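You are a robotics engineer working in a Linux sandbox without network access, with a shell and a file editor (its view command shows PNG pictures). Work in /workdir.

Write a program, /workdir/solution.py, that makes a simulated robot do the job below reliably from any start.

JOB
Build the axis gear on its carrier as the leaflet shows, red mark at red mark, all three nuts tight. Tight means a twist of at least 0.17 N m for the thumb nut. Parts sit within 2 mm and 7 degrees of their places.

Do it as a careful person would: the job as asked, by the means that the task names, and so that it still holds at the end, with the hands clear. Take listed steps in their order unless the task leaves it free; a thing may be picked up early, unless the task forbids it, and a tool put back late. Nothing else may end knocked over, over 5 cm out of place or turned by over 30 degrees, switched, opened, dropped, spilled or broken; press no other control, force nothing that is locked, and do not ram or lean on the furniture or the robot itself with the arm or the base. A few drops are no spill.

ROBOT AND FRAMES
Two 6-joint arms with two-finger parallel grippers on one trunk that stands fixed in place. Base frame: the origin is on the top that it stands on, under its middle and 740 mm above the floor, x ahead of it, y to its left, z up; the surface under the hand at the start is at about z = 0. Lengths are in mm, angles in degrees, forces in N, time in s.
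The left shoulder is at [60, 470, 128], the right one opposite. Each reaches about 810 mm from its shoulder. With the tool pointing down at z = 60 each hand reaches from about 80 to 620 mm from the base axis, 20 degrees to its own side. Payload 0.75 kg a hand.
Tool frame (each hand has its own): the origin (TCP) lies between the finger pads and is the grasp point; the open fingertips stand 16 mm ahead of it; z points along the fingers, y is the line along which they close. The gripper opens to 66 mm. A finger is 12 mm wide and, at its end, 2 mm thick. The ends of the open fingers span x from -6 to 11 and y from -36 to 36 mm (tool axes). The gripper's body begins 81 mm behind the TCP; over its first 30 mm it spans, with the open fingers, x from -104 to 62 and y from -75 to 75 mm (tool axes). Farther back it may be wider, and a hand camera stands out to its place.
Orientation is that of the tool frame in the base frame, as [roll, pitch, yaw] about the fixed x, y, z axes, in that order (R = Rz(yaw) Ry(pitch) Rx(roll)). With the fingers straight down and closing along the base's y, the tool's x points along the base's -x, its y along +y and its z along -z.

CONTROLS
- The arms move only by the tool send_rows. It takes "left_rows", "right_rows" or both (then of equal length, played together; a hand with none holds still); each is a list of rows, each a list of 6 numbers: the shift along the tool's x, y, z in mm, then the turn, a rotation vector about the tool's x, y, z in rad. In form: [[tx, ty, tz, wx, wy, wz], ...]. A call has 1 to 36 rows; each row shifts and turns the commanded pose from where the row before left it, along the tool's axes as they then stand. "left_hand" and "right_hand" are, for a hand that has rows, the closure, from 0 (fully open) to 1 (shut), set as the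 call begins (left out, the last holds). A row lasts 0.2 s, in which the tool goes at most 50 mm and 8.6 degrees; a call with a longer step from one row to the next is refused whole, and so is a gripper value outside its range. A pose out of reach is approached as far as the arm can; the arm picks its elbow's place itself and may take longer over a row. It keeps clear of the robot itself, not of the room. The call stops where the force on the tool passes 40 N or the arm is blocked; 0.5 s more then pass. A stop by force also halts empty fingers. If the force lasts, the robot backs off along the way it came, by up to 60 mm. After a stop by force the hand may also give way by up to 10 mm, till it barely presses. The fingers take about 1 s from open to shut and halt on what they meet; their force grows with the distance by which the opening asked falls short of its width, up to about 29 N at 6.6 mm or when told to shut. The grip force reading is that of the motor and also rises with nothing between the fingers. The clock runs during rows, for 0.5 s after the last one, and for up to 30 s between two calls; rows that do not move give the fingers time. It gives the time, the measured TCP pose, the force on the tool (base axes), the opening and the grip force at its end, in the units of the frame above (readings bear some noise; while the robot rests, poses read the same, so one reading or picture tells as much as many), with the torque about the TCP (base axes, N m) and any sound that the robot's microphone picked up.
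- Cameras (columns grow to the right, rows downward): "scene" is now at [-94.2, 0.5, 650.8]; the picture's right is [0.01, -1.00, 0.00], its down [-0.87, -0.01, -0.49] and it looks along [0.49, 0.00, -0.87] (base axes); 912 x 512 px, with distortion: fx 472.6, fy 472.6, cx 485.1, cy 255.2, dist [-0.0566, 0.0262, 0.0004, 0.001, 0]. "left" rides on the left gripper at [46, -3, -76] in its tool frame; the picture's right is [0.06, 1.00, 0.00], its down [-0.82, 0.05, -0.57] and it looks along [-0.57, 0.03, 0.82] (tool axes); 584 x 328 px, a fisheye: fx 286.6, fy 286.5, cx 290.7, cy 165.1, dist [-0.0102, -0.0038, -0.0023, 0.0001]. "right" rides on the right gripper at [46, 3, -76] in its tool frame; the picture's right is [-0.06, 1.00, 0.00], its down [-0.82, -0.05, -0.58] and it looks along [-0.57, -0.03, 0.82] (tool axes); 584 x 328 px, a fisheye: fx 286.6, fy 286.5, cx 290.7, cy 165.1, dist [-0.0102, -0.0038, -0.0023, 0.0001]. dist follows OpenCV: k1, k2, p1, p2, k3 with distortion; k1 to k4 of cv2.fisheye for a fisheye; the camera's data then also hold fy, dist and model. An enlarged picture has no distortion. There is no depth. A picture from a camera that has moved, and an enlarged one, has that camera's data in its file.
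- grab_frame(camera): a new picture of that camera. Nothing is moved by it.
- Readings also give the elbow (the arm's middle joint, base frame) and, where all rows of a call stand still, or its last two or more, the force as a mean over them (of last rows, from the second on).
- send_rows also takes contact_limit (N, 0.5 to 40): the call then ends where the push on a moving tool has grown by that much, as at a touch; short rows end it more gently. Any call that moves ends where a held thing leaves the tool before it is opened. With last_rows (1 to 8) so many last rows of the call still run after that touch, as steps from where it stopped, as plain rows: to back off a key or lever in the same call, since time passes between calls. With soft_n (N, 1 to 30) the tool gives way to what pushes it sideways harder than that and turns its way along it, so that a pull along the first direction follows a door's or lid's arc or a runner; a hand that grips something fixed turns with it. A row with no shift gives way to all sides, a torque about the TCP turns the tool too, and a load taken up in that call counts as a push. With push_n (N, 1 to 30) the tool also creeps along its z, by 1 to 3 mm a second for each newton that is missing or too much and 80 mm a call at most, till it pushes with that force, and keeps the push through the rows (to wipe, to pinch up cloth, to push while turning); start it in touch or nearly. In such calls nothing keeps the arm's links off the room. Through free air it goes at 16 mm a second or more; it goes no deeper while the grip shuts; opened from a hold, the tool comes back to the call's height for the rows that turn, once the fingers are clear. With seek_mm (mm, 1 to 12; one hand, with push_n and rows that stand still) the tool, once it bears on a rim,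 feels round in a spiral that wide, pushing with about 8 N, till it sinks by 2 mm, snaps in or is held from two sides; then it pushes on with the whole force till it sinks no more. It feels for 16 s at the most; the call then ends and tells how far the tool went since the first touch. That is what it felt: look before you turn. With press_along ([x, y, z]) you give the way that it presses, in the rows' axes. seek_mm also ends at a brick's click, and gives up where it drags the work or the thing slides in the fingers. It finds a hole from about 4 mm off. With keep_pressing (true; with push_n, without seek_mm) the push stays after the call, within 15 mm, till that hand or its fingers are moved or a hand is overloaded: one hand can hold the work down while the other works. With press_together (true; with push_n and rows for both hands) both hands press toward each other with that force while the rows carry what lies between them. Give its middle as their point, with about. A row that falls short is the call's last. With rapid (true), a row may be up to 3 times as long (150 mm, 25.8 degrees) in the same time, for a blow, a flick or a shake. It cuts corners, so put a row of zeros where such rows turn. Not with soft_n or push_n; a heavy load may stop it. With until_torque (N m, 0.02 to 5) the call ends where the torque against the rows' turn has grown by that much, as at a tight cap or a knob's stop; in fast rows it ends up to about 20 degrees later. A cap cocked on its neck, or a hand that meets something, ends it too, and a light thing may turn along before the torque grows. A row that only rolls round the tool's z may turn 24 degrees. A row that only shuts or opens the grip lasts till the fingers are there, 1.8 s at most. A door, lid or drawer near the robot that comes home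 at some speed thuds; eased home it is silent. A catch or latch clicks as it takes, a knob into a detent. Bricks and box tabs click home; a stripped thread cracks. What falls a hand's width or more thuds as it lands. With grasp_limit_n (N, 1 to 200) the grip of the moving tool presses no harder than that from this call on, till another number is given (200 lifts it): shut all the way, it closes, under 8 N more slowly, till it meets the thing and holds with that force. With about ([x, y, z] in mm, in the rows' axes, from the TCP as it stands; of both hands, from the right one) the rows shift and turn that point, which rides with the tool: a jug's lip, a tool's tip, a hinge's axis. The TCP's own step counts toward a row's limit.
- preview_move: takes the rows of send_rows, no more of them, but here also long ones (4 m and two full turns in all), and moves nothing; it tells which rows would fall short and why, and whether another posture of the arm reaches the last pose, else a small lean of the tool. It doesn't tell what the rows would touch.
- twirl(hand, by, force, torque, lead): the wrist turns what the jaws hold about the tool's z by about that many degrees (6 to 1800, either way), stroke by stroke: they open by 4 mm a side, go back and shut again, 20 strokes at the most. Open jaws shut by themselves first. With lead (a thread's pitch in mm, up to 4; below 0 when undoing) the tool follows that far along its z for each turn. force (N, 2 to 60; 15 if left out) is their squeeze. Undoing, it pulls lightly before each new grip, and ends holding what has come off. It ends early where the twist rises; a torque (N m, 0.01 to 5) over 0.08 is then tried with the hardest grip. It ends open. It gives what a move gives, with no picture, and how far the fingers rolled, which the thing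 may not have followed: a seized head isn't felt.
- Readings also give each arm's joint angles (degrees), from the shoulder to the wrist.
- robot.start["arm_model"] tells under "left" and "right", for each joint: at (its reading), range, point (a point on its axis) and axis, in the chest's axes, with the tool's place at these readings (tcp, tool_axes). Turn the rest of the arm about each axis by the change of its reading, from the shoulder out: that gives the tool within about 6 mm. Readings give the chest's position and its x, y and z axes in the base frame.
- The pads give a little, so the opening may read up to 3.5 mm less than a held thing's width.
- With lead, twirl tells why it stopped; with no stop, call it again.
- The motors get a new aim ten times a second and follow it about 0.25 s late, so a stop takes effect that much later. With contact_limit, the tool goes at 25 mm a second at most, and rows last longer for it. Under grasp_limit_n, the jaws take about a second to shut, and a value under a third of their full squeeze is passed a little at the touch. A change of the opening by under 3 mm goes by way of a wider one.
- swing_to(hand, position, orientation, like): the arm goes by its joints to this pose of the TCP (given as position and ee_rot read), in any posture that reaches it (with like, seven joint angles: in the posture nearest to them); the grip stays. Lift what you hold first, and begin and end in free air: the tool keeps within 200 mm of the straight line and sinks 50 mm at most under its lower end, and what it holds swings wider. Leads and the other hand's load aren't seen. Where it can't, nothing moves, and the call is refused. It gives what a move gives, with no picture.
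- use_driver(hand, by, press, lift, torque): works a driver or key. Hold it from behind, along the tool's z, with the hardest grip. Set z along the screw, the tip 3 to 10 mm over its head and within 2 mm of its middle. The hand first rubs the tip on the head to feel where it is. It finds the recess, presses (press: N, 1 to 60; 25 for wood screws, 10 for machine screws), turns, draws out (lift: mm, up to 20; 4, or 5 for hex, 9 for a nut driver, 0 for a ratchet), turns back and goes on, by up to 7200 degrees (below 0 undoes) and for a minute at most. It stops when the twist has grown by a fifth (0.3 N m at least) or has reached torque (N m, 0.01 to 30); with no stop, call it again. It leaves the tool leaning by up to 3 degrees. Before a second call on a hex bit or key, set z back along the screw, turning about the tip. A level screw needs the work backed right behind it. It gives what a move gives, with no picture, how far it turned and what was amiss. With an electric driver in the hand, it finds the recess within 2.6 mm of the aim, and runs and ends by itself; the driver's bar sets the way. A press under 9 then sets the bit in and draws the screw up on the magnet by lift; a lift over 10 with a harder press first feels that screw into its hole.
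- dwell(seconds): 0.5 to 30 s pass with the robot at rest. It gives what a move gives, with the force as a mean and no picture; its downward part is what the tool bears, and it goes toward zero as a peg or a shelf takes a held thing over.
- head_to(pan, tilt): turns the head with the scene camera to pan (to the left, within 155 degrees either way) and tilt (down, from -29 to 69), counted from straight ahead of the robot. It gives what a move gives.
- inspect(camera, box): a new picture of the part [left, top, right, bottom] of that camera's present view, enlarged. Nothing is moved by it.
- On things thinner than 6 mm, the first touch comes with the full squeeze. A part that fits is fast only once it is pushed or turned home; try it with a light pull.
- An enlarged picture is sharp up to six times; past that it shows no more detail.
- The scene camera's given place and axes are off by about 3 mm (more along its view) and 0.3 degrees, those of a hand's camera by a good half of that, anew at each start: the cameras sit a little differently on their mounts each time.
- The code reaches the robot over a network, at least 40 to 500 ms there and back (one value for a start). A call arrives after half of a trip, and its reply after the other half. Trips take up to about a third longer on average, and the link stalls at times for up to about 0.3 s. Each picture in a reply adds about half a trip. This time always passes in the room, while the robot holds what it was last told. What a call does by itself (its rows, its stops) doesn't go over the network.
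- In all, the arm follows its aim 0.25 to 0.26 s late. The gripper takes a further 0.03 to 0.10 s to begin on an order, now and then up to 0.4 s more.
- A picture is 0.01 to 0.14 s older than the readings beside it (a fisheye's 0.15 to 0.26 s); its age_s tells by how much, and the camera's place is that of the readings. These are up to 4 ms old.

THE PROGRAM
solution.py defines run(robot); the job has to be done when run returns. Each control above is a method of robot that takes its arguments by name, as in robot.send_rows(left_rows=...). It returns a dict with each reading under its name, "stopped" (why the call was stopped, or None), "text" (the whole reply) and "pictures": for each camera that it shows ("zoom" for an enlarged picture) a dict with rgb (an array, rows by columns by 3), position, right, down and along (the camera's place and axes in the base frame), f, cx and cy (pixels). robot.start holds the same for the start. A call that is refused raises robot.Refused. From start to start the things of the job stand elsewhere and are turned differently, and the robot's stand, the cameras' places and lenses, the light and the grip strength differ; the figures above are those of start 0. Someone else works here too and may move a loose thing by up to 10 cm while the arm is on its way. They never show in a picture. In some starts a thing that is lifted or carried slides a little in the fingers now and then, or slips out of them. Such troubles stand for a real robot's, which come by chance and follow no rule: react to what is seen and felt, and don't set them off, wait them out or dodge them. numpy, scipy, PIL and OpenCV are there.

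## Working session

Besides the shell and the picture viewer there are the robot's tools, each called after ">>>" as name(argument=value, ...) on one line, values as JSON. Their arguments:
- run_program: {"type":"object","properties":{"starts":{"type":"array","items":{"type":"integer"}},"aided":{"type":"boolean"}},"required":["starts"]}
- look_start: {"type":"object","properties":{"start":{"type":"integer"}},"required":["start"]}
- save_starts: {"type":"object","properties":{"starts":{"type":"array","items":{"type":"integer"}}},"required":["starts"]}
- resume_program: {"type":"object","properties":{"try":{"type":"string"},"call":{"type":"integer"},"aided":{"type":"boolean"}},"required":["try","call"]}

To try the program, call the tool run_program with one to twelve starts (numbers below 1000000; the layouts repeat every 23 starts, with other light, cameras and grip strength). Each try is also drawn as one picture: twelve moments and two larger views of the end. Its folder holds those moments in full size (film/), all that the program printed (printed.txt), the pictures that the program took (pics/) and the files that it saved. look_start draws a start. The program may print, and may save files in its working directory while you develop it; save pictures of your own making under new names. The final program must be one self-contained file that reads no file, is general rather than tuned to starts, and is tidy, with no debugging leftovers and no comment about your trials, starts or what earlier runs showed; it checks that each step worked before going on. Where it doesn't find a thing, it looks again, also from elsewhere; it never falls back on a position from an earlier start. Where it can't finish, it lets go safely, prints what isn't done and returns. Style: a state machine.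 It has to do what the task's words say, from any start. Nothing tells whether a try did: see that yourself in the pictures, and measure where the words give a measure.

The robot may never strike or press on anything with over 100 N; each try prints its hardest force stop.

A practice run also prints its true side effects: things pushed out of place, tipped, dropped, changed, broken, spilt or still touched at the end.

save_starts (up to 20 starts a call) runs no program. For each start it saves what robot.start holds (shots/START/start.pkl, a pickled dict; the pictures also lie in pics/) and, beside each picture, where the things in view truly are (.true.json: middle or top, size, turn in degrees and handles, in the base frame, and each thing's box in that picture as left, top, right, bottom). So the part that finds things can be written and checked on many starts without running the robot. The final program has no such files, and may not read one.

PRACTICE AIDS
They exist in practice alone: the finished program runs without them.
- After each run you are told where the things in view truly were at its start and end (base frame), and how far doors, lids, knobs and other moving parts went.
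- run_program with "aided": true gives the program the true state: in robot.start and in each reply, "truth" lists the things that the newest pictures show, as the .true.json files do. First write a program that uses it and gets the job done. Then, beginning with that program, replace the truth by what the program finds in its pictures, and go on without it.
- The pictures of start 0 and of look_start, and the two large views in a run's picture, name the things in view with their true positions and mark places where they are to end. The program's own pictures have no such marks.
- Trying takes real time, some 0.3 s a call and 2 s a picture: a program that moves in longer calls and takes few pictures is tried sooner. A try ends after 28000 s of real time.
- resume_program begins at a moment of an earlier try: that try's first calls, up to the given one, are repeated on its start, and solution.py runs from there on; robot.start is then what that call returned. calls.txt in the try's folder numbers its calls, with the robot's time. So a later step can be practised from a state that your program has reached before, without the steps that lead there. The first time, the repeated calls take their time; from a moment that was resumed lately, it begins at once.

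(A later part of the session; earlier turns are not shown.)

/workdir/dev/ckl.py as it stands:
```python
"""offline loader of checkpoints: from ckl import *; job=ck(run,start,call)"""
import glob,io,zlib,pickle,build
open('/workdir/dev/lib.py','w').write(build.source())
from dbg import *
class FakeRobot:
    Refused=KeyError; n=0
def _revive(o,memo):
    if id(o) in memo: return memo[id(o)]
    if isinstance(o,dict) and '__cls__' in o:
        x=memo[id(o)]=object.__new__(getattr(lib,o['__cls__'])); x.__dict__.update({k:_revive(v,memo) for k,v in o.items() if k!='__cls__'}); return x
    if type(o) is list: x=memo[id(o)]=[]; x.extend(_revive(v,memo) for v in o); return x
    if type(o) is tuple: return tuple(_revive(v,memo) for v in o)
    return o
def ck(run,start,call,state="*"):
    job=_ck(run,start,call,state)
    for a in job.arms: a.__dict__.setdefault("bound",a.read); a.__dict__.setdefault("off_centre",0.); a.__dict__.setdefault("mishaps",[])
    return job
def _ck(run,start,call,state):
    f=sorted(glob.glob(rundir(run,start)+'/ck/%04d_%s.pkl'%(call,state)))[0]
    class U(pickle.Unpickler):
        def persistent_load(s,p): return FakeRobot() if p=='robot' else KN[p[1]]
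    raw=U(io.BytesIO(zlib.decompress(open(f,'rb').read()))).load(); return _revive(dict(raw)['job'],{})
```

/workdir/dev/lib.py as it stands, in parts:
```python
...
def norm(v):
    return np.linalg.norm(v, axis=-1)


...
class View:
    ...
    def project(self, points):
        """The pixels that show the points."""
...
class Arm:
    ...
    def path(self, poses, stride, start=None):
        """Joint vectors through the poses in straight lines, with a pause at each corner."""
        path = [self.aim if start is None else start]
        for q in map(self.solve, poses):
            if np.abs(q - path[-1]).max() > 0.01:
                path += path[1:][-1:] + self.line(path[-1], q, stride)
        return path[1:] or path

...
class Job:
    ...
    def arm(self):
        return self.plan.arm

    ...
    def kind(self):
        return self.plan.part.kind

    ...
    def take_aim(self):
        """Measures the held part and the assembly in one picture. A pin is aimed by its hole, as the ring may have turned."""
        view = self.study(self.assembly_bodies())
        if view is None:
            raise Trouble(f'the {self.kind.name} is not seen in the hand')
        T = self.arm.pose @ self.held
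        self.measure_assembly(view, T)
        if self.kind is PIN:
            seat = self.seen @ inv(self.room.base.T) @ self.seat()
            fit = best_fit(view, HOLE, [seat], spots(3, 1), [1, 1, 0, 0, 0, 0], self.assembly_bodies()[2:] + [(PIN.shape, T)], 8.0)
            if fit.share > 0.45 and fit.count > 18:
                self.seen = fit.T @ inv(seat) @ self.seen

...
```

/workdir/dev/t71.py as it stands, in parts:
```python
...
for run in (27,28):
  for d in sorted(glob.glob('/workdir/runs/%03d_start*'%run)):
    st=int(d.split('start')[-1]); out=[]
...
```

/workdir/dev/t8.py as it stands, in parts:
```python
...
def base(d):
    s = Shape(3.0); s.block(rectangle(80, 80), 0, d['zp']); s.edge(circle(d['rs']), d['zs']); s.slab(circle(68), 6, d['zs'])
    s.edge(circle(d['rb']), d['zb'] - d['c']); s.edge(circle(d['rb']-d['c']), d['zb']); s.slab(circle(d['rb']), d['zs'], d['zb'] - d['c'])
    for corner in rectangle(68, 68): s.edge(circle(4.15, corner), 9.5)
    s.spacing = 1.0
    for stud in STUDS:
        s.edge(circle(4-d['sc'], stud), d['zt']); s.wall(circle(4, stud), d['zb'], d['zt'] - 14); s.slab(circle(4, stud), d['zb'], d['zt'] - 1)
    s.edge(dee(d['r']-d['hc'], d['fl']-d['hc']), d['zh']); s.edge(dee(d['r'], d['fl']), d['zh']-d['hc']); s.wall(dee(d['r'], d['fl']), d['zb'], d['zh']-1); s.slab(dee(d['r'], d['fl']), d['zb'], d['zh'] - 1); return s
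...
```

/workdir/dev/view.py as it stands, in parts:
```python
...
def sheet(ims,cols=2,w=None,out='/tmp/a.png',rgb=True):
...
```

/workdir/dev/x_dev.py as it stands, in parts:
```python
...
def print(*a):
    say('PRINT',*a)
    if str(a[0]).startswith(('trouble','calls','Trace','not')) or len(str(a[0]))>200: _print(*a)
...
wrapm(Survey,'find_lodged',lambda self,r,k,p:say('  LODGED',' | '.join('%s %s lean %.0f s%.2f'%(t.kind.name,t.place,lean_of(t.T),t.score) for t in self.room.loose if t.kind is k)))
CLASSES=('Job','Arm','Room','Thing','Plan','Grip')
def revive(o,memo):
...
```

>>> run_program(starts=[200,201,202,203,204,205,206,207])

```text
start 200: the program ran to its end; ended at 103 s after 76 calls; force stops 0; side effects: none; picture: runs/035_start200/film.png
truly, at the start (base frame, mm): pin ring middle [140.0, 253.0, 13.0], turned -168.0 degrees; gold cam middle [262.0, 238.0, 5.0], turned -97.0 degrees; blue disc middle [299.0, 420.0, 5.0], turned 97.0 degrees; black cam middle [161.0, 25.0, 5.0], turned 149.0 degrees; red disc middle [436.0, 366.0, 5.0], turned 145.0 degrees; ring pin middle [504.0, -26.0, 24.0], turned -140.0 degrees; ring pin middle [437.0, -68.0, 24.0], turned 92.0 degrees; ring pin middle [180.0, -97.0, 24.0], turned -15.0 degrees; ring pin middle [416.0, -226.0, 24.0], turned -88.0 degrees; ring pin middle [294.0, -307.0, 28.0], turned -124.0 degrees; ring pin middle [172.0, -58.0, 24.0], turned 169.0 degrees; ring pin middle [511.0, 79.0, 24.0], turned 99.0 degrees; roller sleeve middle [183.0, -213.0, 17.0], turned -71.0 degrees; roller sleeve middle [271.0, 156.0, 17.0], turned -112.0 degrees; roller sleeve middle [483.0, -220.0, 17.0], turned 47.0 degrees; carrier cover middle [334.0, 164.0, 11.0], turned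 100.0 degrees
truly, at the end (base frame, mm): pin ring middle [140.0, 253.0, 13.0], turned -168.0 degrees; gold cam middle [262.0, 238.0, 5.0], turned -97.0 degrees; blue disc middle [299.0, 420.0, 5.0], turned 97.0 degrees; black cam middle [161.0, 25.0, 5.0], turned 149.0 degrees; red disc middle [436.0, 366.0, 5.0], turned 145.0 degrees; ring pin middle [504.0, -26.0, 24.0], turned -140.0 degrees; ring pin middle [437.0, -68.0, 24.0], turned 92.0 degrees; ring pin middle [180.0, -97.0, 24.0], turned -15.0 degrees; ring pin middle [416.0, -226.0, 24.0], turned -88.0 degrees; ring pin middle [294.0, -307.0, 28.0], turned -124.0 degrees; ring pin middle [172.0, -58.0, 24.0], turned 169.0 degrees; ring pin middle [511.0, 79.0, 24.0], turned 99.0 degrees; roller sleeve middle [183.0, -213.0, 17.0], turned -71.0 degrees; roller sleeve middle [271.0, 156.0, 17.0], turned -112.0 degrees; roller sleeve middle [483.0, -220.0, 17.0], turned 47.0 degrees; carrier cover middle [439.0, 235.0, 11.0], turned 92.0 degrees
~~~~~~~~~^^^^^^^^^^
  File "solution.py", line 2171, in checkpoint
    b=io.BytesIO(); P(b).dump(dict(job=job,state=name,n=job.robot.n)); open('ck/%04d_%s.pkl'%(job.robot.n,name),'wb').write(zlib.compress(b.getvalue(),1))
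                    ~~~~~~~~~^^^^^^^^^^^^^^^^^^^^^^^^^^^^^^^^^^^^^^^^
_pickle.PicklingError: Can't pickle <class '<run_path>.FlippingGrip'>: import of module '<run_path>' failed

calls 76 real 346 s left 19

start 201: the program ran to its end; ended at 534 s after 356 calls; force stops 0; side effects: none; picture: runs/035_start201/film.png
truly, at the start (base frame, mm): pin ring middle [246.0, 260.0, 13.0], turned 3.0 degrees; gold cam middle [409.0, 289.0, 5.0], turned -77.0 degrees; blue disc middle [202.0, 427.0, 5.0], turned -32.0 degrees; black cam middle [363.0, 237.0, 5.0], turned -20.0 degrees; red disc middle [548.0, 337.0, 5.0], turned 72.0 degrees; ring pin middle [439.0, -59.0, 24.0], turned 79.0 degrees; ring pin middle [368.0, 137.0, 24.0], turned -61.0 degrees; ring pin middle [235.0, -363.0, 24.0], turned -166.0 degrees; ring pin middle [150.0, -162.0, 24.0], turned -29.0 degrees; ring pin middle [259.0, -432.0, 24.0], turned 65.0 degrees; ring pin middle [460.0, -231.0, 24.0], turned 122.0 degrees; ring pin middle [185.0, -94.0, 24.0], turned -31.0 degrees; roller sleeve middle [392.0, -393.0, 17.0], turned -140.0 degrees; roller sleeve middle [104.0, -72.0, 17.0], turned -107.0 degrees; roller sleeve middle [79.0, -34.0, 17.0], turned -69.0 degrees; carrier cover middle [468.0, -166.0, 11.0], turned 89.0 degrees
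truly, at the end (base frame, mm): pin ring middle [246.0, 260.0, 13.0], turned 3.0 degrees; gold cam middle [409.0, 289.0, 5.0], turned -77.0 degrees; blue disc middle [202.0, 427.0, 5.0], turned -32.0 degrees; black cam middle [363.0, 237.0, 5.0], turned -20.0 degrees; red disc middle [548.0, 337.0, 5.0], turned 72.0 degrees; ring pin middle [439.0, -59.0, 24.0], turned 79.0 degrees; ring pin middle [368.0, 137.0, 24.0], turned -61.0 degrees; ring pin middle [235.0, -363.0, 24.0], turned -166.0 degrees; ring pin middle [150.0, -162.0, 24.0], turned -29.0 degrees; ring pin middle [259.0, -432.0, 24.0], turned 65.0 degrees; ring pin middle [460.0, -231.0, 24.0], turned 122.0 degrees; ring pin middle [185.0, -94.0, 24.0], turned -31.0 degrees; roller sleeve middle [392.0, -393.0, 17.0], turned -140.0 degrees; roller sleeve middle [104.0, -72.0, 17.0], turned -107.0 degrees; roller sleeve middle [79.0, -34.0, 17.0], turned -69.0 degrees; carrier cover middle [171.0, -206.0, 12.0], turned 7.0 degrees
trouble: no cover can be taken
trouble: the cover is not where it was
calls 356 real 885 s left 19

start 202: the program ran to its end; ended at 102 s after 74 calls; force stops 0; side effects: none; picture: runs/035_start202/film.png
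truly, at the start (base frame, mm): pin ring middle [128.0, 268.0, 13.0], turned 12.0 degrees; gold cam middle [430.0, 275.0, 5.0], turned 95.0 degrees; blue disc middle [381.0, 428.0, 5.0], turned -23.0 degrees; black cam middle [103.0, 57.0, 5.0], turned 51.0 degrees; red disc middle [552.0, 363.0, 5.0], turned -18.0 degrees; ring pin middle [152.0, -12.0, 24.0], turned 38.0 degrees; ring pin middle [510.0, -217.0, 24.0], turned -175.0 degrees; ring pin middle [318.0, 228.0, 24.0], turned 32.0 degrees; ring pin middle [99.0, -154.0, 24.0], turned -84.0 degrees; ring pin middle [395.0, -248.0, 24.0], turned -19.0 degrees; ring pin middle [385.0, 190.0, 24.0], turned -171.0 degrees; ring pin middle [192.0, 44.0, 24.0], turned -5.0 degrees; roller sleeve middle [430.0, 48.0, 17.0], turned -55.0 degrees; roller sleeve middle [443.0, -12.0, 17.0], turned 42.0 degrees; roller sleeve middle [187.0, -16.0, 17.0], turned 31.0 degrees; carrier cover middle [444.0, -110.0, 11.0], turned -80.0 degrees
truly, at the end (base frame, mm): pin ring middle [128.0, 268.0, 13.0], turned 12.0 degrees; gold cam middle [430.0, 275.0, 5.0], turned 95.0 degrees; blue disc middle [381.0, 428.0, 5.0], turned -23.0 degrees; black cam middle [103.0, 57.0, 5.0], turned 51.0 degrees; red disc middle [552.0, 363.0, 5.0], turned -18.0 degrees; ring pin middle [152.0, -12.0, 24.0], turned 38.0 degrees; ring pin middle [510.0, -217.0, 24.0], turned -175.0 degrees; ring pin middle [318.0, 228.0, 24.0], turned 32.0 degrees; ring pin middle [99.0, -154.0, 24.0], turned -84.0 degrees; ring pin middle [395.0, -248.0, 24.0], turned -19.0 degrees; ring pin middle [385.0, 190.0, 24.0], turned -171.0 degrees; ring pin middle [192.0, 44.0, 24.0], turned -5.0 degrees; roller sleeve middle [430.0, 48.0, 17.0],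 turned -55.0 degrees; roller sleeve middle [443.0, -12.0, 17.0], turned 42.0 degrees; roller sleeve middle [187.0, -16.0, 17.0], turned 31.0 degrees; carrier cover middle [427.0, -282.0, 11.0], turned 136.0 degrees
~~~~~~~~~^^^^^^^^^^
  File "solution.py", line 2171, in checkpoint
    b=io.BytesIO(); P(b).dump(dict(job=job,state=name,n=job.robot.n)); open('ck/%04d_%s.pkl'%(job.robot.n,name),'wb').write(zlib.compress(b.getvalue(),1))
                    ~~~~~~~~~^^^^^^^^^^^^^^^^^^^^^^^^^^^^^^^^^^^^^^^^
_pickle.PicklingError: Can't pickle <class '<run_path>.FlippingGrip'>: import of module '<run_path>' failed

calls 74 real 324 s left 19

start 203: the program ran to its end; ended at 398 s after 306 calls; force stops 0; side effects: none; picture: runs/035_start203/film.png
truly, at the start (base frame, mm): pin ring middle [303.0, 410.0, 13.0], turned 111.0 degrees; gold cam middle [316.0, 214.0, 5.0], turned 94.0 degrees; blue disc middle [152.0, 105.0, 5.0], turned 42.0 degrees; black cam middle [251.0, 278.0, 5.0], turned 156.0 degrees; red disc middle [439.0, 246.0, 5.0], turned -81.0 degrees; ring pin middle [352.0, -387.0, 24.0], turned -128.0 degrees; ring pin middle [501.0, -186.0, 24.0], turned -126.0 degrees; ring pin middle [393.0, 48.0, 24.0], turned -139.0 degrees; ring pin middle [178.0, -236.0, 24.0], turned -65.0 degrees; ring pin middle [415.0, 85.0, 24.0], turned 178.0 degrees; ring pin middle [146.0, 13.0, 24.0], turned -114.0 degrees; ring pin middle [163.0, -40.0, 24.0], turned -171.0 degrees; roller sleeve middle [418.0, 154.0, 17.0], turned 38.0 degrees; roller sleeve middle [462.0, 131.0, 17.0], turned -108.0 degrees; roller sleeve middle [85.0, -11.0, 17.0], turned 176.0 degrees; carrier cover middle [429.0, -66.0, 11.0], turned 70.0 degrees
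truly, at the end (base frame, mm): pin ring middle [303.0, 410.0, 13.0], turned 111.0 degrees; gold cam middle [316.0, 214.0, 5.0], turned 94.0 degrees; blue disc middle [152.0, 105.0, 5.0], turned 42.0 degrees; black cam middle [251.0, 278.0, 5.0], turned 156.0 degrees; red disc middle [439.0, 246.0, 5.0], turned -81.0 degrees; ring pin middle [352.0, -387.0, 24.0], turned -128.0 degrees; ring pin middle [501.0, -186.0, 24.0], turned -126.0 degrees; ring pin middle [393.0, 48.0, 24.0], turned -139.0 degrees; ring pin middle [178.0, -236.0, 24.0], turned -65.0 degrees; ring pin middle [415.0, 85.0, 24.0], turned 178.0 degrees; ring pin middle [146.0, 13.0, 24.0], turned -114.0 degrees; ring pin middle [163.0, -40.0, 24.0], turned -171.0 degrees; roller sleeve middle [418.0, 154.0, 17.0], turned 38.0 degrees; roller sleeve middle [462.0, 131.0, 17.0], turned -108.0 degrees; roller sleeve middle [85.0, -11.0, 17.0], turned 176.0 degrees; carrier cover middle [373.0, -290.0, 12.0], turned 148.0 degrees
trouble: no cover can be taken
calls 306 real 709 s left 19

start 204: the program ran to its end; ended at 148 s after 101 calls; force stops 0; side effects: none; picture: runs/035_start204/film.png
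truly, at the start (base frame, mm): pin ring middle [257.0, 205.0, 13.0], turned 169.0 degrees; gold cam middle [111.0, 99.0, 5.0], turned -22.0 degrees; blue disc middle [439.0, 183.0, 5.0], turned 127.0 degrees; black cam middle [579.0, 305.0, 5.0], turned 75.0 degrees; red disc middle [320.0, 383.0, 5.0], turned 2.0 degrees; ring pin middle [412.0, -114.0, 24.0], turned -178.0 degrees; ring pin middle [503.0, -166.0, 24.0], turned 133.0 degrees; ring pin middle [454.0, -17.0, 24.0], turned 48.0 degrees; ring pin middle [398.0, -144.0, 24.0], turned 144.0 degrees; ring pin middle [102.0, -152.0, 24.0], turned -123.0 degrees; ring pin middle [352.0, -329.0, 24.0], turned -169.0 degrees; ring pin middle [174.0, 91.0, 24.0], turned 159.0 degrees; roller sleeve middle [191.0, 47.0, 17.0], turned 135.0 degrees; roller sleeve middle [397.0, -284.0, 17.0], turned 98.0 degrees; roller sleeve middle [142.0, -338.0, 17.0], turned -64.0 degrees; carrier cover middle [141.0, -73.0, 11.0], turned -26.0 degrees
truly, at the end (base frame, mm): pin ring middle [257.0, 205.0, 13.0], turned 169.0 degrees; gold cam middle [111.0, 99.0, 5.0], turned -22.0 degrees; blue disc middle [439.0, 183.0, 5.0], turned 127.0 degrees; black cam middle [579.0, 305.0, 5.0], turned 75.0 degrees; red disc middle [320.0, 383.0, 5.0], turned 2.0 degrees; ring pin middle [412.0, -114.0, 24.0], turned -178.0 degrees; ring pin middle [503.0, -166.0, 24.0], turned 133.0 degrees; ring pin middle [454.0, -17.0, 24.0], turned 48.0 degrees; ring pin middle [398.0, -144.0, 24.0], turned 144.0 degrees; ring pin middle [102.0, -152.0, 24.0], turned -123.0 degrees; ring pin middle [352.0, -329.0, 24.0], turned -169.0 degrees; ring pin middle [174.0, 91.0, 24.0], turned 159.0 degrees; roller sleeve middle [191.0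, 47.0, 17.0], turned 135.0 degrees; roller sleeve middle [397.0, -284.0, 17.0], turned 98.0 degrees; roller sleeve middle [142.0, -338.0, 17.0], turned -64.0 degrees; carrier cover middle [154.0, -214.0, 11.0], turned -112.0 degrees
trouble: the right arm fell short: stopped in row 14 (right hand): the held thing left the tool; the commanded pose is now the measured one
~~~~~~~~~^^^^^^^^^^
  File "solution.py", line 2171, in checkpoint
    b=io.BytesIO(); P(b).dump(dict(job=job,state=name,n=job.robot.n)); open('ck/%04d_%s.pkl'%(job.robot.n,name),'wb').write(zlib.compress(b.getvalue(),1))
                    ~~~~~~~~~^^^^^^^^^^^^^^^^^^^^^^^^^^^^^^^^^^^^^^^^
_pickle.PicklingError: Can't pickle <class '<run_path>.FlippingGrip'>: import of module '<run_path>' failed

calls 101 real 415 s left 19

start 205: the program ran to its end; ended at 109 s after 76 calls; force stops 0; side effects: none; picture: runs/035_start205/film.png
truly, at the start (base frame, mm): pin ring middle [180.0, 221.0, 13.0], turned 12.0 degrees; gold cam middle [326.0, 357.0, 5.0], turned 129.0 degrees; blue disc middle [201.0, 441.0, 5.0], turned 105.0 degrees; black cam middle [387.0, 231.0, 5.0], turned -114.0 degrees; red disc middle [434.0, 382.0, 5.0], turned -70.0 degrees; ring pin middle [442.0, 36.0, 24.0], turned 173.0 degrees; ring pin middle [485.0, -245.0, 24.0], turned -166.0 degrees; ring pin middle [430.0, -150.0, 24.0], turned -178.0 degrees; ring pin middle [387.0, -84.0, 24.0], turned 148.0 degrees; ring pin middle [381.0, -121.0, 24.0], turned -18.0 degrees; ring pin middle [467.0, -86.0, 24.0], turned 171.0 degrees; ring pin middle [378.0, -357.0, 24.0], turned -34.0 degrees; roller sleeve middle [550.0, -213.0, 17.0], turned 49.0 degrees; roller sleeve middle [411.0,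 -235.0, 17.0], turned -142.0 degrees; roller sleeve middle [421.0, -83.0, 17.0], turned -4.0 degrees; carrier cover middle [159.0, 56.0, 11.0], turned -85.0 degrees
truly, at the end (base frame, mm): pin ring middle [180.0, 221.0, 13.0], turned 12.0 degrees; gold cam middle [326.0, 357.0, 5.0], turned 129.0 degrees; blue disc middle [201.0, 441.0, 5.0], turned 105.0 degrees; black cam middle [387.0, 231.0, 5.0], turned -114.0 degrees; red disc middle [434.0, 382.0, 5.0], turned -70.0 degrees; ring pin middle [442.0, 36.0, 24.0], turned 173.0 degrees; ring pin middle [485.0, -245.0, 24.0], turned -166.0 degrees; ring pin middle [430.0, -150.0, 24.0], turned -178.0 degrees; ring pin middle [387.0, -84.0, 24.0], turned 148.0 degrees; ring pin middle [381.0, -121.0, 24.0], turned -18.0 degrees; ring pin middle [467.0, -86.0, 24.0], turned 171.0 degrees; ring pin middle [378.0, -357.0, 24.0], turned -34.0 degrees; roller sleeve middle [550.0, -213.0, 17.0], turned 49.0 degrees; roller sleeve middle [411.0, -235.0, 17.0], turned -142.0 degrees; roller sleeve middle [421.0, -83.0, 17.0], turned -4.0 degrees; carrier cover middle [302.0, 216.0, 11.0], turned 6.0 degrees
~~~~~~~~~^^^^^^^^^^
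  File "solution.py", line 2171, in checkpoint
    b=io.BytesIO(); P(b).dump(dict(job=job,state=name,n=job.robot.n)); open('ck/%04d_%s.pkl'%(job.robot.n,name),'wb').write(zlib.compress(b.getvalue(),1))
                    ~~~~~~~~~^^^^^^^^^^^^^^^^^^^^^^^^^^^^^^^^^^^^^^^^
_pickle.PicklingError: Can't pickle <class '<run_path>.FlippingGrip'>: import of module '<run_path>' failed

calls 76 real 368 s left 19

start 206: the program ran to its end; ended at 579 s after 365 calls; force stops 0; side effects: none; picture: runs/035_start206/film.png
truly, at the start (base frame, mm): pin ring middle [256.0, 139.0, 13.0], turned -93.0 degrees; gold cam middle [147.0, 6.0, 5.0], turned -84.0 degrees; blue disc middle [95.0, 302.0, 5.0], turned -45.0 degrees; black cam middle [596.0, 197.0, 5.0], turned 152.0 degrees; red disc middle [370.0, 335.0, 5.0], turned 136.0 degrees; ring pin middle [222.0, -117.0, 24.0], turned -67.0 degrees; ring pin middle [183.0, -85.0, 24.0], turned -34.0 degrees; ring pin middle [527.0, -374.0, 24.0], turned 115.0 degrees; ring pin middle [101.0, -259.0, 24.0], turned -46.0 degrees; ring pin middle [423.0, 43.0, 24.0], turned 178.0 degrees; ring pin middle [124.0, -43.0, 24.0], turned -103.0 degrees; ring pin middle [434.0, -380.0, 24.0], turned 70.0 degrees; roller sleeve middle [136.0, -285.0, 17.0], turned -113.0 degrees; roller sleeve middle [450.0, -105.0, 17.0], turned -176.0 degrees; roller sleeve middle [176.0, -33.0, 17.0], turned 170.0 degrees; carrier cover middle [411.0, 121.0, 11.0], turned 172.0 degrees
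truly, at the end (base frame, mm): pin ring middle [256.0, 139.0, 13.0], turned -93.0 degrees; gold cam middle [147.0, 6.0, 5.0], turned -84.0 degrees; blue disc middle [95.0, 302.0, 5.0], turned -45.0 degrees; black cam middle [596.0, 197.0, 5.0], turned 152.0 degrees; red disc middle [370.0, 335.0, 5.0], turned 136.0 degrees; ring pin middle [222.0, -117.0, 24.0], turned -67.0 degrees; ring pin middle [183.0, -85.0, 24.0], turned -34.0 degrees; ring pin middle [527.0, -374.0, 24.0], turned 115.0 degrees; ring pin middle [101.0, -259.0, 24.0], turned -46.0 degrees; ring pin middle [423.0, 43.0, 24.0], turned 178.0 degrees; ring pin middle [124.0, -43.0, 24.0], turned -103.0 degrees; ring pin middle [434.0, -380.0, 24.0], turned 70.0 degrees; roller sleeve middle [136.0, -285.0, 17.0], turned -113.0 degrees; roller sleeve middle [450.0, -105.0, 17.0], turned -176.0 degrees; roller sleeve middle [176.0, -33.0, 17.0], turned 170.0 degrees; carrier cover middle [372.0, 182.0, 12.0], turned -114.0 degrees
trouble: the cover is not where it was
trouble: the grip missed the cover
trouble: the cover is not where it was
trouble: the grip missed the cover
trouble: the cover is not where it was
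calls 365 real 1066 s left 19

start 207: the program ran to its end; ended at 105 s after 77 calls; force stops 0; side effects: none; picture: runs/035_start207/film.png
truly, at the start (base frame, mm): pin ring middle [350.0, 157.0, 13.0], turned -92.0 degrees; gold cam middle [409.0, -5.0, 5.0], turned -87.0 degrees; blue disc middle [122.0, 256.0, 5.0], turned -166.0 degrees; black cam middle [471.0, 213.0, 5.0], turned 81.0 degrees; red disc middle [452.0, 343.0, 5.0], turned 131.0 degrees; ring pin middle [191.0, -48.0, 24.0], turned -143.0 degrees; ring pin middle [92.0, -285.0, 24.0], turned -79.0 degrees; ring pin middle [416.0, -45.0, 24.0], turned 2.0 degrees; ring pin middle [412.0, -426.0, 24.0], turned 140.0 degrees; ring pin middle [436.0, 48.0, 24.0], turned -29.0 degrees; ring pin middle [243.0, 87.0, 24.0], turned -102.0 degrees; ring pin middle [184.0, -89.0, 24.0], turned -43.0 degrees; roller sleeve middle [378.0, -181.0, 17.0], turned -111.0 degrees; roller sleeve middle [114.0, 67.0, 17.0], turned -53.0 degrees; roller sleeve middle [159.0, -362.0, 17.0], turned 165.0 degrees; carrier cover middle [451.0, -180.0, 11.0], turned -66.0 degrees
truly, at the end (base frame, mm): pin ring middle [350.0, 157.0, 13.0], turned -92.0 degrees; gold cam middle [409.0, -5.0, 5.0], turned -87.0 degrees; blue disc middle [122.0, 256.0, 5.0], turned -166.0 degrees; black cam middle [471.0, 213.0, 5.0], turned 81.0 degrees; red disc middle [452.0, 343.0, 5.0], turned 131.0 degrees; ring pin middle [191.0, -48.0, 24.0], turned -143.0 degrees; ring pin middle [92.0, -285.0, 24.0], turned -79.0 degrees; ring pin middle [416.0, -45.0, 24.0], turned 2.0 degrees; ring pin middle [412.0, -426.0, 24.0], turned 140.0 degrees; ring pin middle [436.0, 48.0, 24.0], turned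 -29.0 degrees; ring pin middle [243.0, 87.0, 24.0], turned -102.0 degrees; ring pin middle [184.0, -89.0, 24.0], turned -43.0 degrees; roller sleeve middle [378.0, -181.0, 17.0], turned -111.0 degrees; roller sleeve middle [114.0, 67.0, 17.0], turned -53.0 degrees; roller sleeve middle [159.0, -362.0, 17.0], turned 165.0 degrees; carrier cover middle [170.0, -174.0, 11.0], turned 12.0 degrees
~~~~~~~~~^^^^^^^^^^
  File "solution.py", line 2171, in checkpoint
    b=io.BytesIO(); P(b).dump(dict(job=job,state=name,n=job.robot.n)); open('ck/%04d_%s.pkl'%(job.robot.n,name),'wb').write(zlib.compress(b.getvalue(),1))
                    ~~~~~~~~~^^^^^^^^^^^^^^^^^^^^^^^^^^^^^^^^^^^^^^^^
_pickle.PicklingError: Can't pickle <class '<run_path>.FlippingGrip'>: import of module '<run_path>' failed

calls 77 real 356 s left 19
```

```bash
cd /workdir/dev; sed -i "s/^CLASSES=('Job','Arm','Room','Thing','Plan','Grip')/CLASSES=('Job','Arm','Room','Thing','Plan','Grip','FlippingGrip')/" x_dev.py; cat > t81.py <<'E'
from t77 import *
ims=[]
def crop(v,P,r=80,z=3):
    u=np.round(v.project(np.array(P,float))).astype(int); pad=cv2.copyMakeBorder(v.rgb,r,r,r,r,0); return cv2.resize(pad[u[1]:u[1]+2*r,u[0]:u[0]+2*r],None,fx=z,fy=z,interpolation=cv2.INTER_CUBIC)
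for run,st,k,P in [(35,201,1,(171,-206,12)),(35,203,1,(373,-290,12)),(35,206,1,(372,182,12))]:
    L=log(run,st); ids=[l['i'] for l in L if l['tag']=='survey'][::13]; V=[vw(l) for l in L[ids[k]:ids[k]+13]]
    v=min(V[1:],key=lambda v:norm(v.project(np.array(P,float))-v.size/2)); ims.append(crop(v,P))
for st in (201,206):
    L=log(35,st); ims+=[vw(l).rgb for l in L if l['tag'].startswith('approach')][1:3]
sheet(ims,3,480)
E
python t81.py; cd ..; for s in 200 201 202 203 204 205 206 207; do echo "## $s"; grep -E "INJECT|no steep|no place|== approach|PRINT tr|best|FOUND|LODGED" runs/035_start$s/trace.txt | sed -E 's/FOUND.*( \| | )([a-z ]*cover [-0-9 ]*s[0-9.]*).*/FOUND \2/' | cut -c1-150 | sed -n 2,12p; done
```

```text
## 200
[50 75] INJECT cover [431.14 236.86   0.  ] 18.810000000000002
[50 75] == approach cover left lean -40 cost 0.0 relay [431.14 236.86   0.  ] cover [342.27 163.28   0.  ]
[53 80]     best cover share 0.61 n 225 [ 0.73  0.81 -1.42 -0.02 -0.06  0.12] rivals 
[58 90]     best cover share 0.53 n 214 [ 0.26  1.88  1.28 -0.22 -0.98  0.1 ] rivals 0.45@2 0.46@2 0.45@2
[76 100]   FOUND cover 434 233 0 s0.76
[76 100] == approach cover left lean -41 cost 16.2 relay [363.75 252.35   0.  ] inverted cover [433.58 233.18   0.  ]
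## 201
[50 80] INJECT cover [ 148.91 -232.26    0.  ] 6.77
[50 80] == approach cover right lean -40 cost 0.0 relay [ 148.91 -232.26    0.  ] cover [ 468.5  -166.95    0.  ]
[54 88]     best cover share 0.51 n 243 [ 0.33  0.7  -0.44 -0.07 -0.14  1.22] rivals 0.50@1 0.50@1 0.51@1 0.50@1 0.51@1 0.43@2 0.50@1
[59 99]     best cover share 0.68 n 177 [ 0.07  0.6   1.13 -0.28 -0.19 -0.86] rivals 0.48@1 0.49@1
[77 109]   FOUND blue disc 195 426 0 s0.92 | red disc 541 336 0 s0.91 | black cam 356 236 0 s0.86 | gold cam 402 288 0 s0.82 | sleeve 387 -394 0 s0.81
[77 109]   LODGED 
[175 268] PRINT trouble: no cover can be taken
[191 273]   FOUND blue disc 195 426 0 s0.92 | red disc 541 336 0 s0.91 | black cam 356 236 0 s0.86 | gold cam 402 288 0 s0.82 | sleeve 387 -394 0 s0.8
[191 273]   LODGED 
[245 375] INJECT cover [ 426.95 -301.09    0.  ] 19.685
[245 375] == approach cover right lean -40 cost 0.0 relay [ 426.95 -301.09    0.  ] cover [ 174.64 -257.15    0.  ]
## 202
[47 72] INJECT cover [ 430.81 -290.34    0.  ] 21.68
[47 72] == approach cover right lean -40 cost 0.0 relay [ 430.81 -290.34    0.  ] cover [ 434.88 -107.93    0.  ]
[51 80]     best cover share 0.54 n 255 [ 2.24 -0.14  1.43  0.08 -0.01  0.23] rivals 
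[56 89]     best cover share 0.49 n 214 [-0.61  0.59  0.67 -0.23  0.38 -0.09] rivals 
[74 99]   FOUND cover 420 -283 0 s0.71
[74 99] == approach cover right lean -41 cost 82.8 relay [120.   -77.65   0.  ] inverted cover [ 420.07 -283.32    0.  ]
## 203
[47 67] INJECT cover [ 378.97 -315.91    0.  ] 11.215
[47 67] == approach cover right lean -40 cost 0.0 relay [ 378.97 -315.91    0.  ] cover [433.38 -67.53   0.  ]
[51 74]     best cover share 0.72 n 246 [ 1.23 -1.16  0.51 -0.04  0.02  0.18] rivals 
[56 85]     best cover share 0.59 n 177 [-0.47  0.67 -7.11  0.86 -0.62  2.87] rivals 0.26@7 0.32@4 0.37@4 0.36@2
[74 94]   FOUND red disc 436 246 0 s0.92 | blue disc 150 104 0 s0.90 | black cam 248 277 0 s0.85 | ring 300 410 0 s0.80 | sleeve 415 155 0 s0.79 | gol
[74 94]   LODGED 
[182 244] PRINT trouble: no cover can be taken
[198 248]   FOUND red disc 436 246 0 s0.92 | blue disc 150 104 0 s0.90 | black cam 248 277 0 s0.86 | sleeve 415 155 0 s0.80 | ring 300 410 0 s0.79 | g
[198 248]   LODGED 
## 204
[50 71] INJECT cover [ 446.43 -320.73    0.  ] 11.135
[50 71] == approach cover right lean -40 cost 0.0 relay [ 446.43 -320.73    0.  ] cover [132.23 -84.34   0.  ]
[54 78]     best cover share 0.63 n 240 [ 0.06 -2.09 -0.8   0.03  0.05  0.05] rivals 0.37@2
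[57 86] PRINT trouble: the right arm fell short: stopped in row 14 (right hand): the held thing left the tool; the commanded pose is now the measured 
[75 93]   FOUND cover 161 -293 0 s0.85
[75 93] INJECT cover [ 160.58 -224.99    0.  ] 19.725
[75 93] == approach cover right lean -40 cost 0.0 relay [ 160.58 -224.99    0.  ] cover [ 160.86 -293.33    0.  ]
[78 126]     best cover share 0.56 n 243 [-0.82 -2.22 -0.31 -0.02  0.08 -0.06] rivals 
[83 135]     best cover share 0.56 n 220 [-0.71  0.47  0.06 -0.48  0.57  0.19] rivals 0.41@2
[101 145]   FOUND cover 154 -222 0 s0.76
[101 145] == approach cover right lean -41 cost 38.1 relay [ 157.5  -213.53    0.  ] inverted cover [ 153.95 -221.6     0.  ]
## 205
[50 78] INJECT cover [305.03 229.77   0.  ] 8.395
[50 78] == approach cover left lean -40 cost 0.0 relay [305.03 229.77   0.  ] cover [152.77  50.74   0.  ]
[53 84]     best cover share 0.54 n 235 [ 0.41 -0.23 -0.54 -0.03 -0.07 -0.47] rivals 
[58 95]     best cover share 0.53 n 182 [ 1.38 -0.23  2.22  0.5  -1.1   0.18] rivals 0.39@4
[76 105]   FOUND cover 302 217 0 s0.78
[76 105] == approach cover left lean -41 cost 16.2 relay [307.5  271.76   0.  ] inverted cover [302.46 217.29   0.  ]
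## 206
[50 77] INJECT cover [391.19 203.15   0.  ] 6.795
[50 77] == approach cover left lean -40 cost 0.0 relay [391.19 203.15   0.  ] cover [408.42 126.84   0.  ]
[53 82]     best cover share 0.56 n 241 [ 0.73  0.59 -2.1   0.1   0.15 -0.21] rivals 
[59 95]     best cover share 0.57 n 180 [-0.   -0.1   0.26 -0.05  0.61 -0.06] rivals 0.47@2
[77 105]   FOUND blue disc 90 300 0 s0.94 | red disc 366 333 0 s0.93 | gold cam 143 5 0 s0.86 | ring 251 138 0 s0.86 | sleeve 134 -286 0 s0.84 | sleev
[77 105]   LODGED cover [356.29 164.47  29.15] lean 36 s0.53
[77 105] INJECT cover [419.24 205.82   0.  ] 18.075
[77 105] == approach cover left lean -40 cost 0.0 relay [419.24 205.82   0.  ] cover [356.29 164.47  29.15]
[80 142]     best cover share 0.19 n 319 [ 0.32 -0.63 -0.41  0.01 -0.02 -0.35] rivals 0.21@4 0.19@1 0.21@4 0.16@10 0.19@3 0.15@10
[80 142] PRINT trouble: the cover is not where it was
[96 146]   FOUND blue disc 90 300 0 s0.94 | red disc 366 333 0 s0.93 | gold cam 143 5 0 s0.86 | ring 251 138 0 s0.85 | sleeve 134 -286 0 s0.83 | sleev
## 207
[50 74] INJECT cover [ 162.77 -176.95    0.  ] 13.475
[50 74] == approach cover right lean -40 cost 0.0 relay [ 162.77 -176.95    0.  ] cover [ 444.84 -182.94    0.  ]
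[54 82]     best cover share 0.65 n 243 [-0.37  1.08  0.28  0.01  0.1   0.15] rivals 
[59 92]     best cover share 0.57 n 199 [ 0.06 -1.24 -0.79 -0.08  0.24 -4.33] rivals 0.39@5 0.53@2
[77 102]   FOUND cover 168 -169 0 s0.67
[77 102] == approach cover right lean -41 cost 19.9 relay [ 120.   -194.12    0.  ] inverted cover [ 168.04 -169.06    0.  ]
```

View /tmp/a.png

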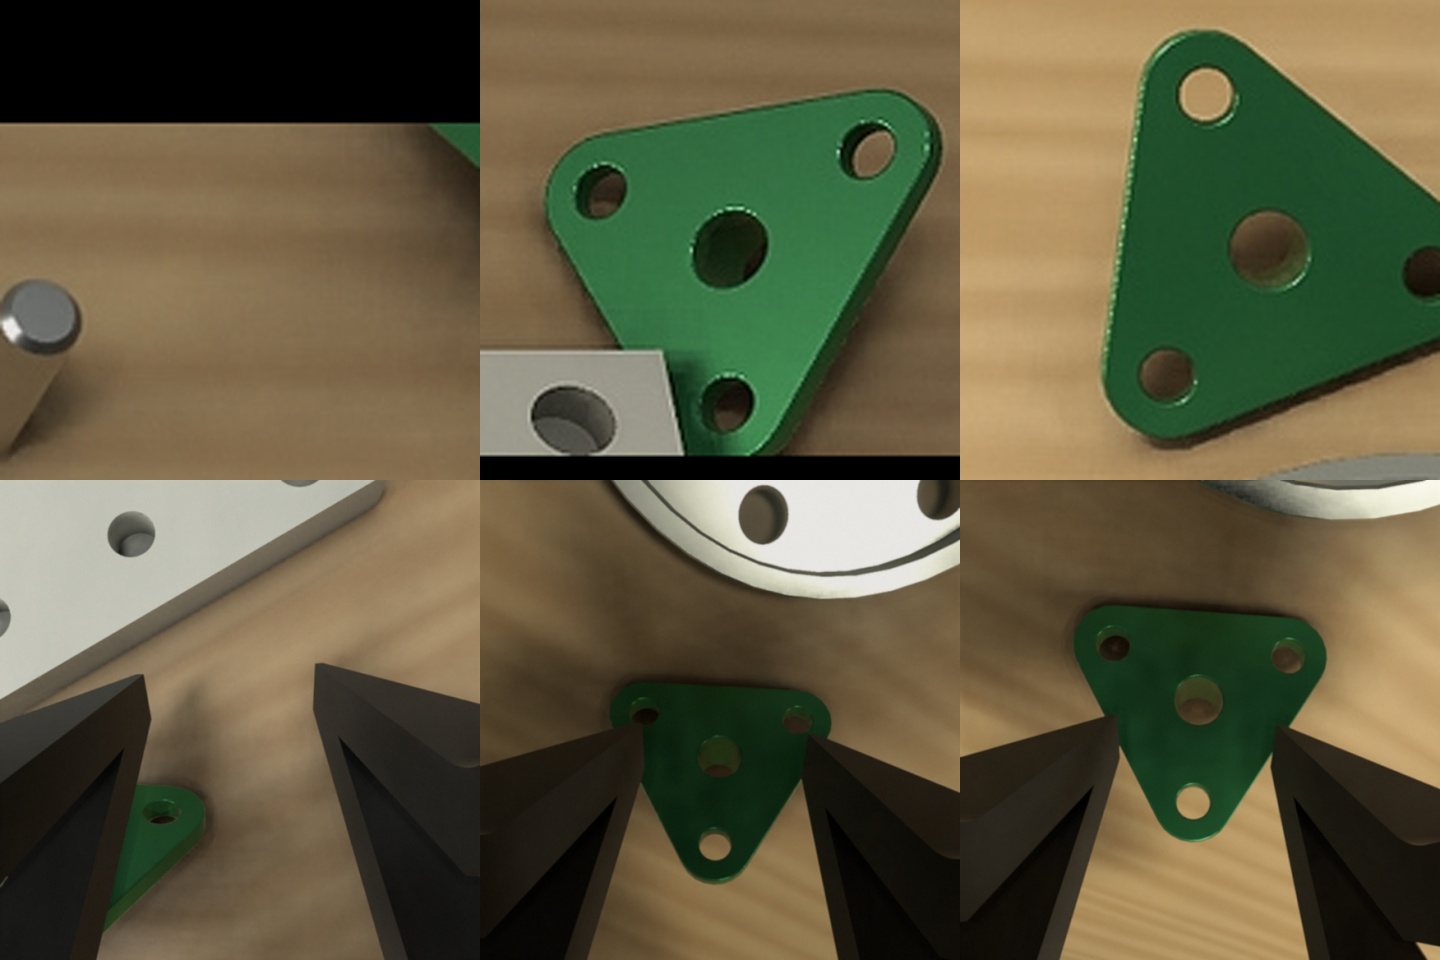

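```bash
cd /workdir/dev; cat > t82.py <<'E'
from ckl import *
import re,os
n=0
for run in (17,19,20,21,23,24,25,26,27,28,30,31,32,35):
  for d in sorted(glob.glob('/workdir/runs/%03d_start*'%run)):
    if not os.path.exists(d+'/trace.txt'): continue
    st=int(d.split('start')[-1]); T=open(d+'/trace.txt').read().splitlines()
    for i,l in enumerate(T):
        if 'PRINT' in l and ('left the tool' in l or 'not seen in the hand' in l):
            call=int(l[1:].split()[0])
            try:
                job=ck(run,st,call,'recover'); P=job.plan.arm.read[:3,3]; s='%-12s base dist %3.0f z %3.0f'%(job.plan.part.kind.name,norm((P-job.room.base.place)[:2]),P[2])
            except Exception as e: s=repr(e)[:40]
            nxt=next((x for x in T[i:] if '== approach' in x),'')
            print(run,st,s,'|',re.sub(r'.*cost [0-9.]* (relay \[.*?\])?','',nxt)[:60])
E
python t82.py
```

```text
17 1 blue disc    base dist 388 z  82 |  blue disc [289.87 466.18   0.  ]
17 1 thumb nut    base dist  20 z 139 |  thumb nut [338.5   72.17  79.19]
17 6 pin          base dist  25 z 102 |  pin [ 176.61 -125.12    0.  ]
19 108 gold cam     base dist 210 z  80 |  gold cam [256.96 240.34   0.  ]
19 108 blue disc    base dist 348 z  91 |  blue disc [311.92 419.78   0.  ]
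19 109 blue disc    base dist 410 z  84 |  blue disc [232.12 423.37   0.  ]
20 122 ring         base dist 261 z  97 |  ring [146.91 245.03   0.  ]
20 122 gold cam     base dist 291 z  91 |  gold cam [385.3  428.76   0.  ]
20 122 pin          base dist 157 z 100 |  pin [  89.83 -273.3     0.  ]
21 122 ring         base dist 261 z  97 |  ring [148.55 243.26   0.  ]
21 122 sleeve       base dist  24 z 132 |  sleeve [120.   194.12   0.  ]
21 122 pin          base dist 371 z 114 |  pin [  90.33 -273.81    0.  ]
21 125 ring         base dist 142 z  83 |  ring [321.61 112.36   0.  ]
21 125 ring         base dist 193 z 120 |  ring [321.61 112.36   0.  ]
21 125 ring         base dist 208 z 116 |  ring [324.62 129.85   0.  ]
21 125 ring         base dist  74 z  83 |  gold cam [153.16 -76.24   0.  ]
21 125 pin          base dist 178 z 106 |  pin [ 180.48 -127.68    0.  ]
21 125 pin          base dist 196 z 112 |  pin [ 125.79 -152.7     0.  ]
21 125 pin          base dist 170 z 108 |  pin [ 118.86 -152.31    0.  ]
21 130 thumb nut    base dist  26 z 138 |  thumb nut [157.5  116.47   0.  ]
21 135 ring         base dist  63 z  84 | 
21 136 blue disc    base dist 416 z  79 |  blue disc [212.77 425.65   0.  ]
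23 115 ring         base dist 221 z 111 |  ring [343.47 134.17   0.  ]
23 120 ring         base dist 171 z  95 |  ring [210.95 233.78   0.  ]
23 120 ring         base dist 263 z 100 |  ring [262.81 309.1    0.  ]
23 120 ring         base dist 107 z 150 | 
23 125 ring         base dist 141 z 140 | 
23 135 ring         base dist  66 z 171 | 
25 158 gold cam     base dist 207 z  79 |  gold cam [111.41 105.95   0.  ]
25 158 red disc     base dist 259 z  92 |  red disc [295.25 397.33   0.  ]
25 159 blue disc    base dist 412 z  79 |  blue disc [207.79 423.48   0.  ]
25 159 pin          base dist  76 z 112 |  pin [ 379.96 -117.96    0.  ]
27 166 ring         base dist  99 z 114 |  ring [208.32 170.55   0.  ]
27 172 ring         base dist 110 z 111 |  ring [262.86 175.71   0.  ]
27 174 gold cam     base dist 116 z  84 |  gold cam [ 342.44 -181.95    0.  ]
28 176 red disc     base dist  20 z 114 |  red disc [304.06 172.14   0.  ]
28 176 sleeve       base dist 282 z 104 |  sleeve [ 117.21 -260.98    0.  ]
28 178 blue disc    base dist 415 z  84 |  blue disc [243.28 409.8    0.  ]
28 180 blue disc    base dist  69 z 109 |  blue disc [167.03  83.95   0.  ]
28 180 pin          base dist 308 z 110 |  pin [ 500.65 -191.62    0.  ]
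30 182 blue disc    base dist 415 z  79 |  blue disc [205.61 434.73   0.  ]
30 186 gold cam     base dist 104 z  84 |  gold cam [113.55  66.27   0.  ]
30 186 cover        base dist 187 z  97 |  cover [ 319.51 -124.11   10.59]
30 187 ring         base dist  69 z 120 | 
30 189 gold cam     base dist 110 z  92 |  gold cam [163.5   99.63   0.  ]
31 182 blue disc    base dist 415 z  78 |  blue disc [203.51 412.7    0.  ]
31 182 blue disc    base dist 404 z  92 |  blue disc [237.53 352.23   0.  ]
31 187 black cam    base dist 336 z  96 |  black cam [576.15 227.51   0.  ]
35 204 cover        base dist 172 z  95 |  cover [ 160.86 -293.33    0.  ]
```

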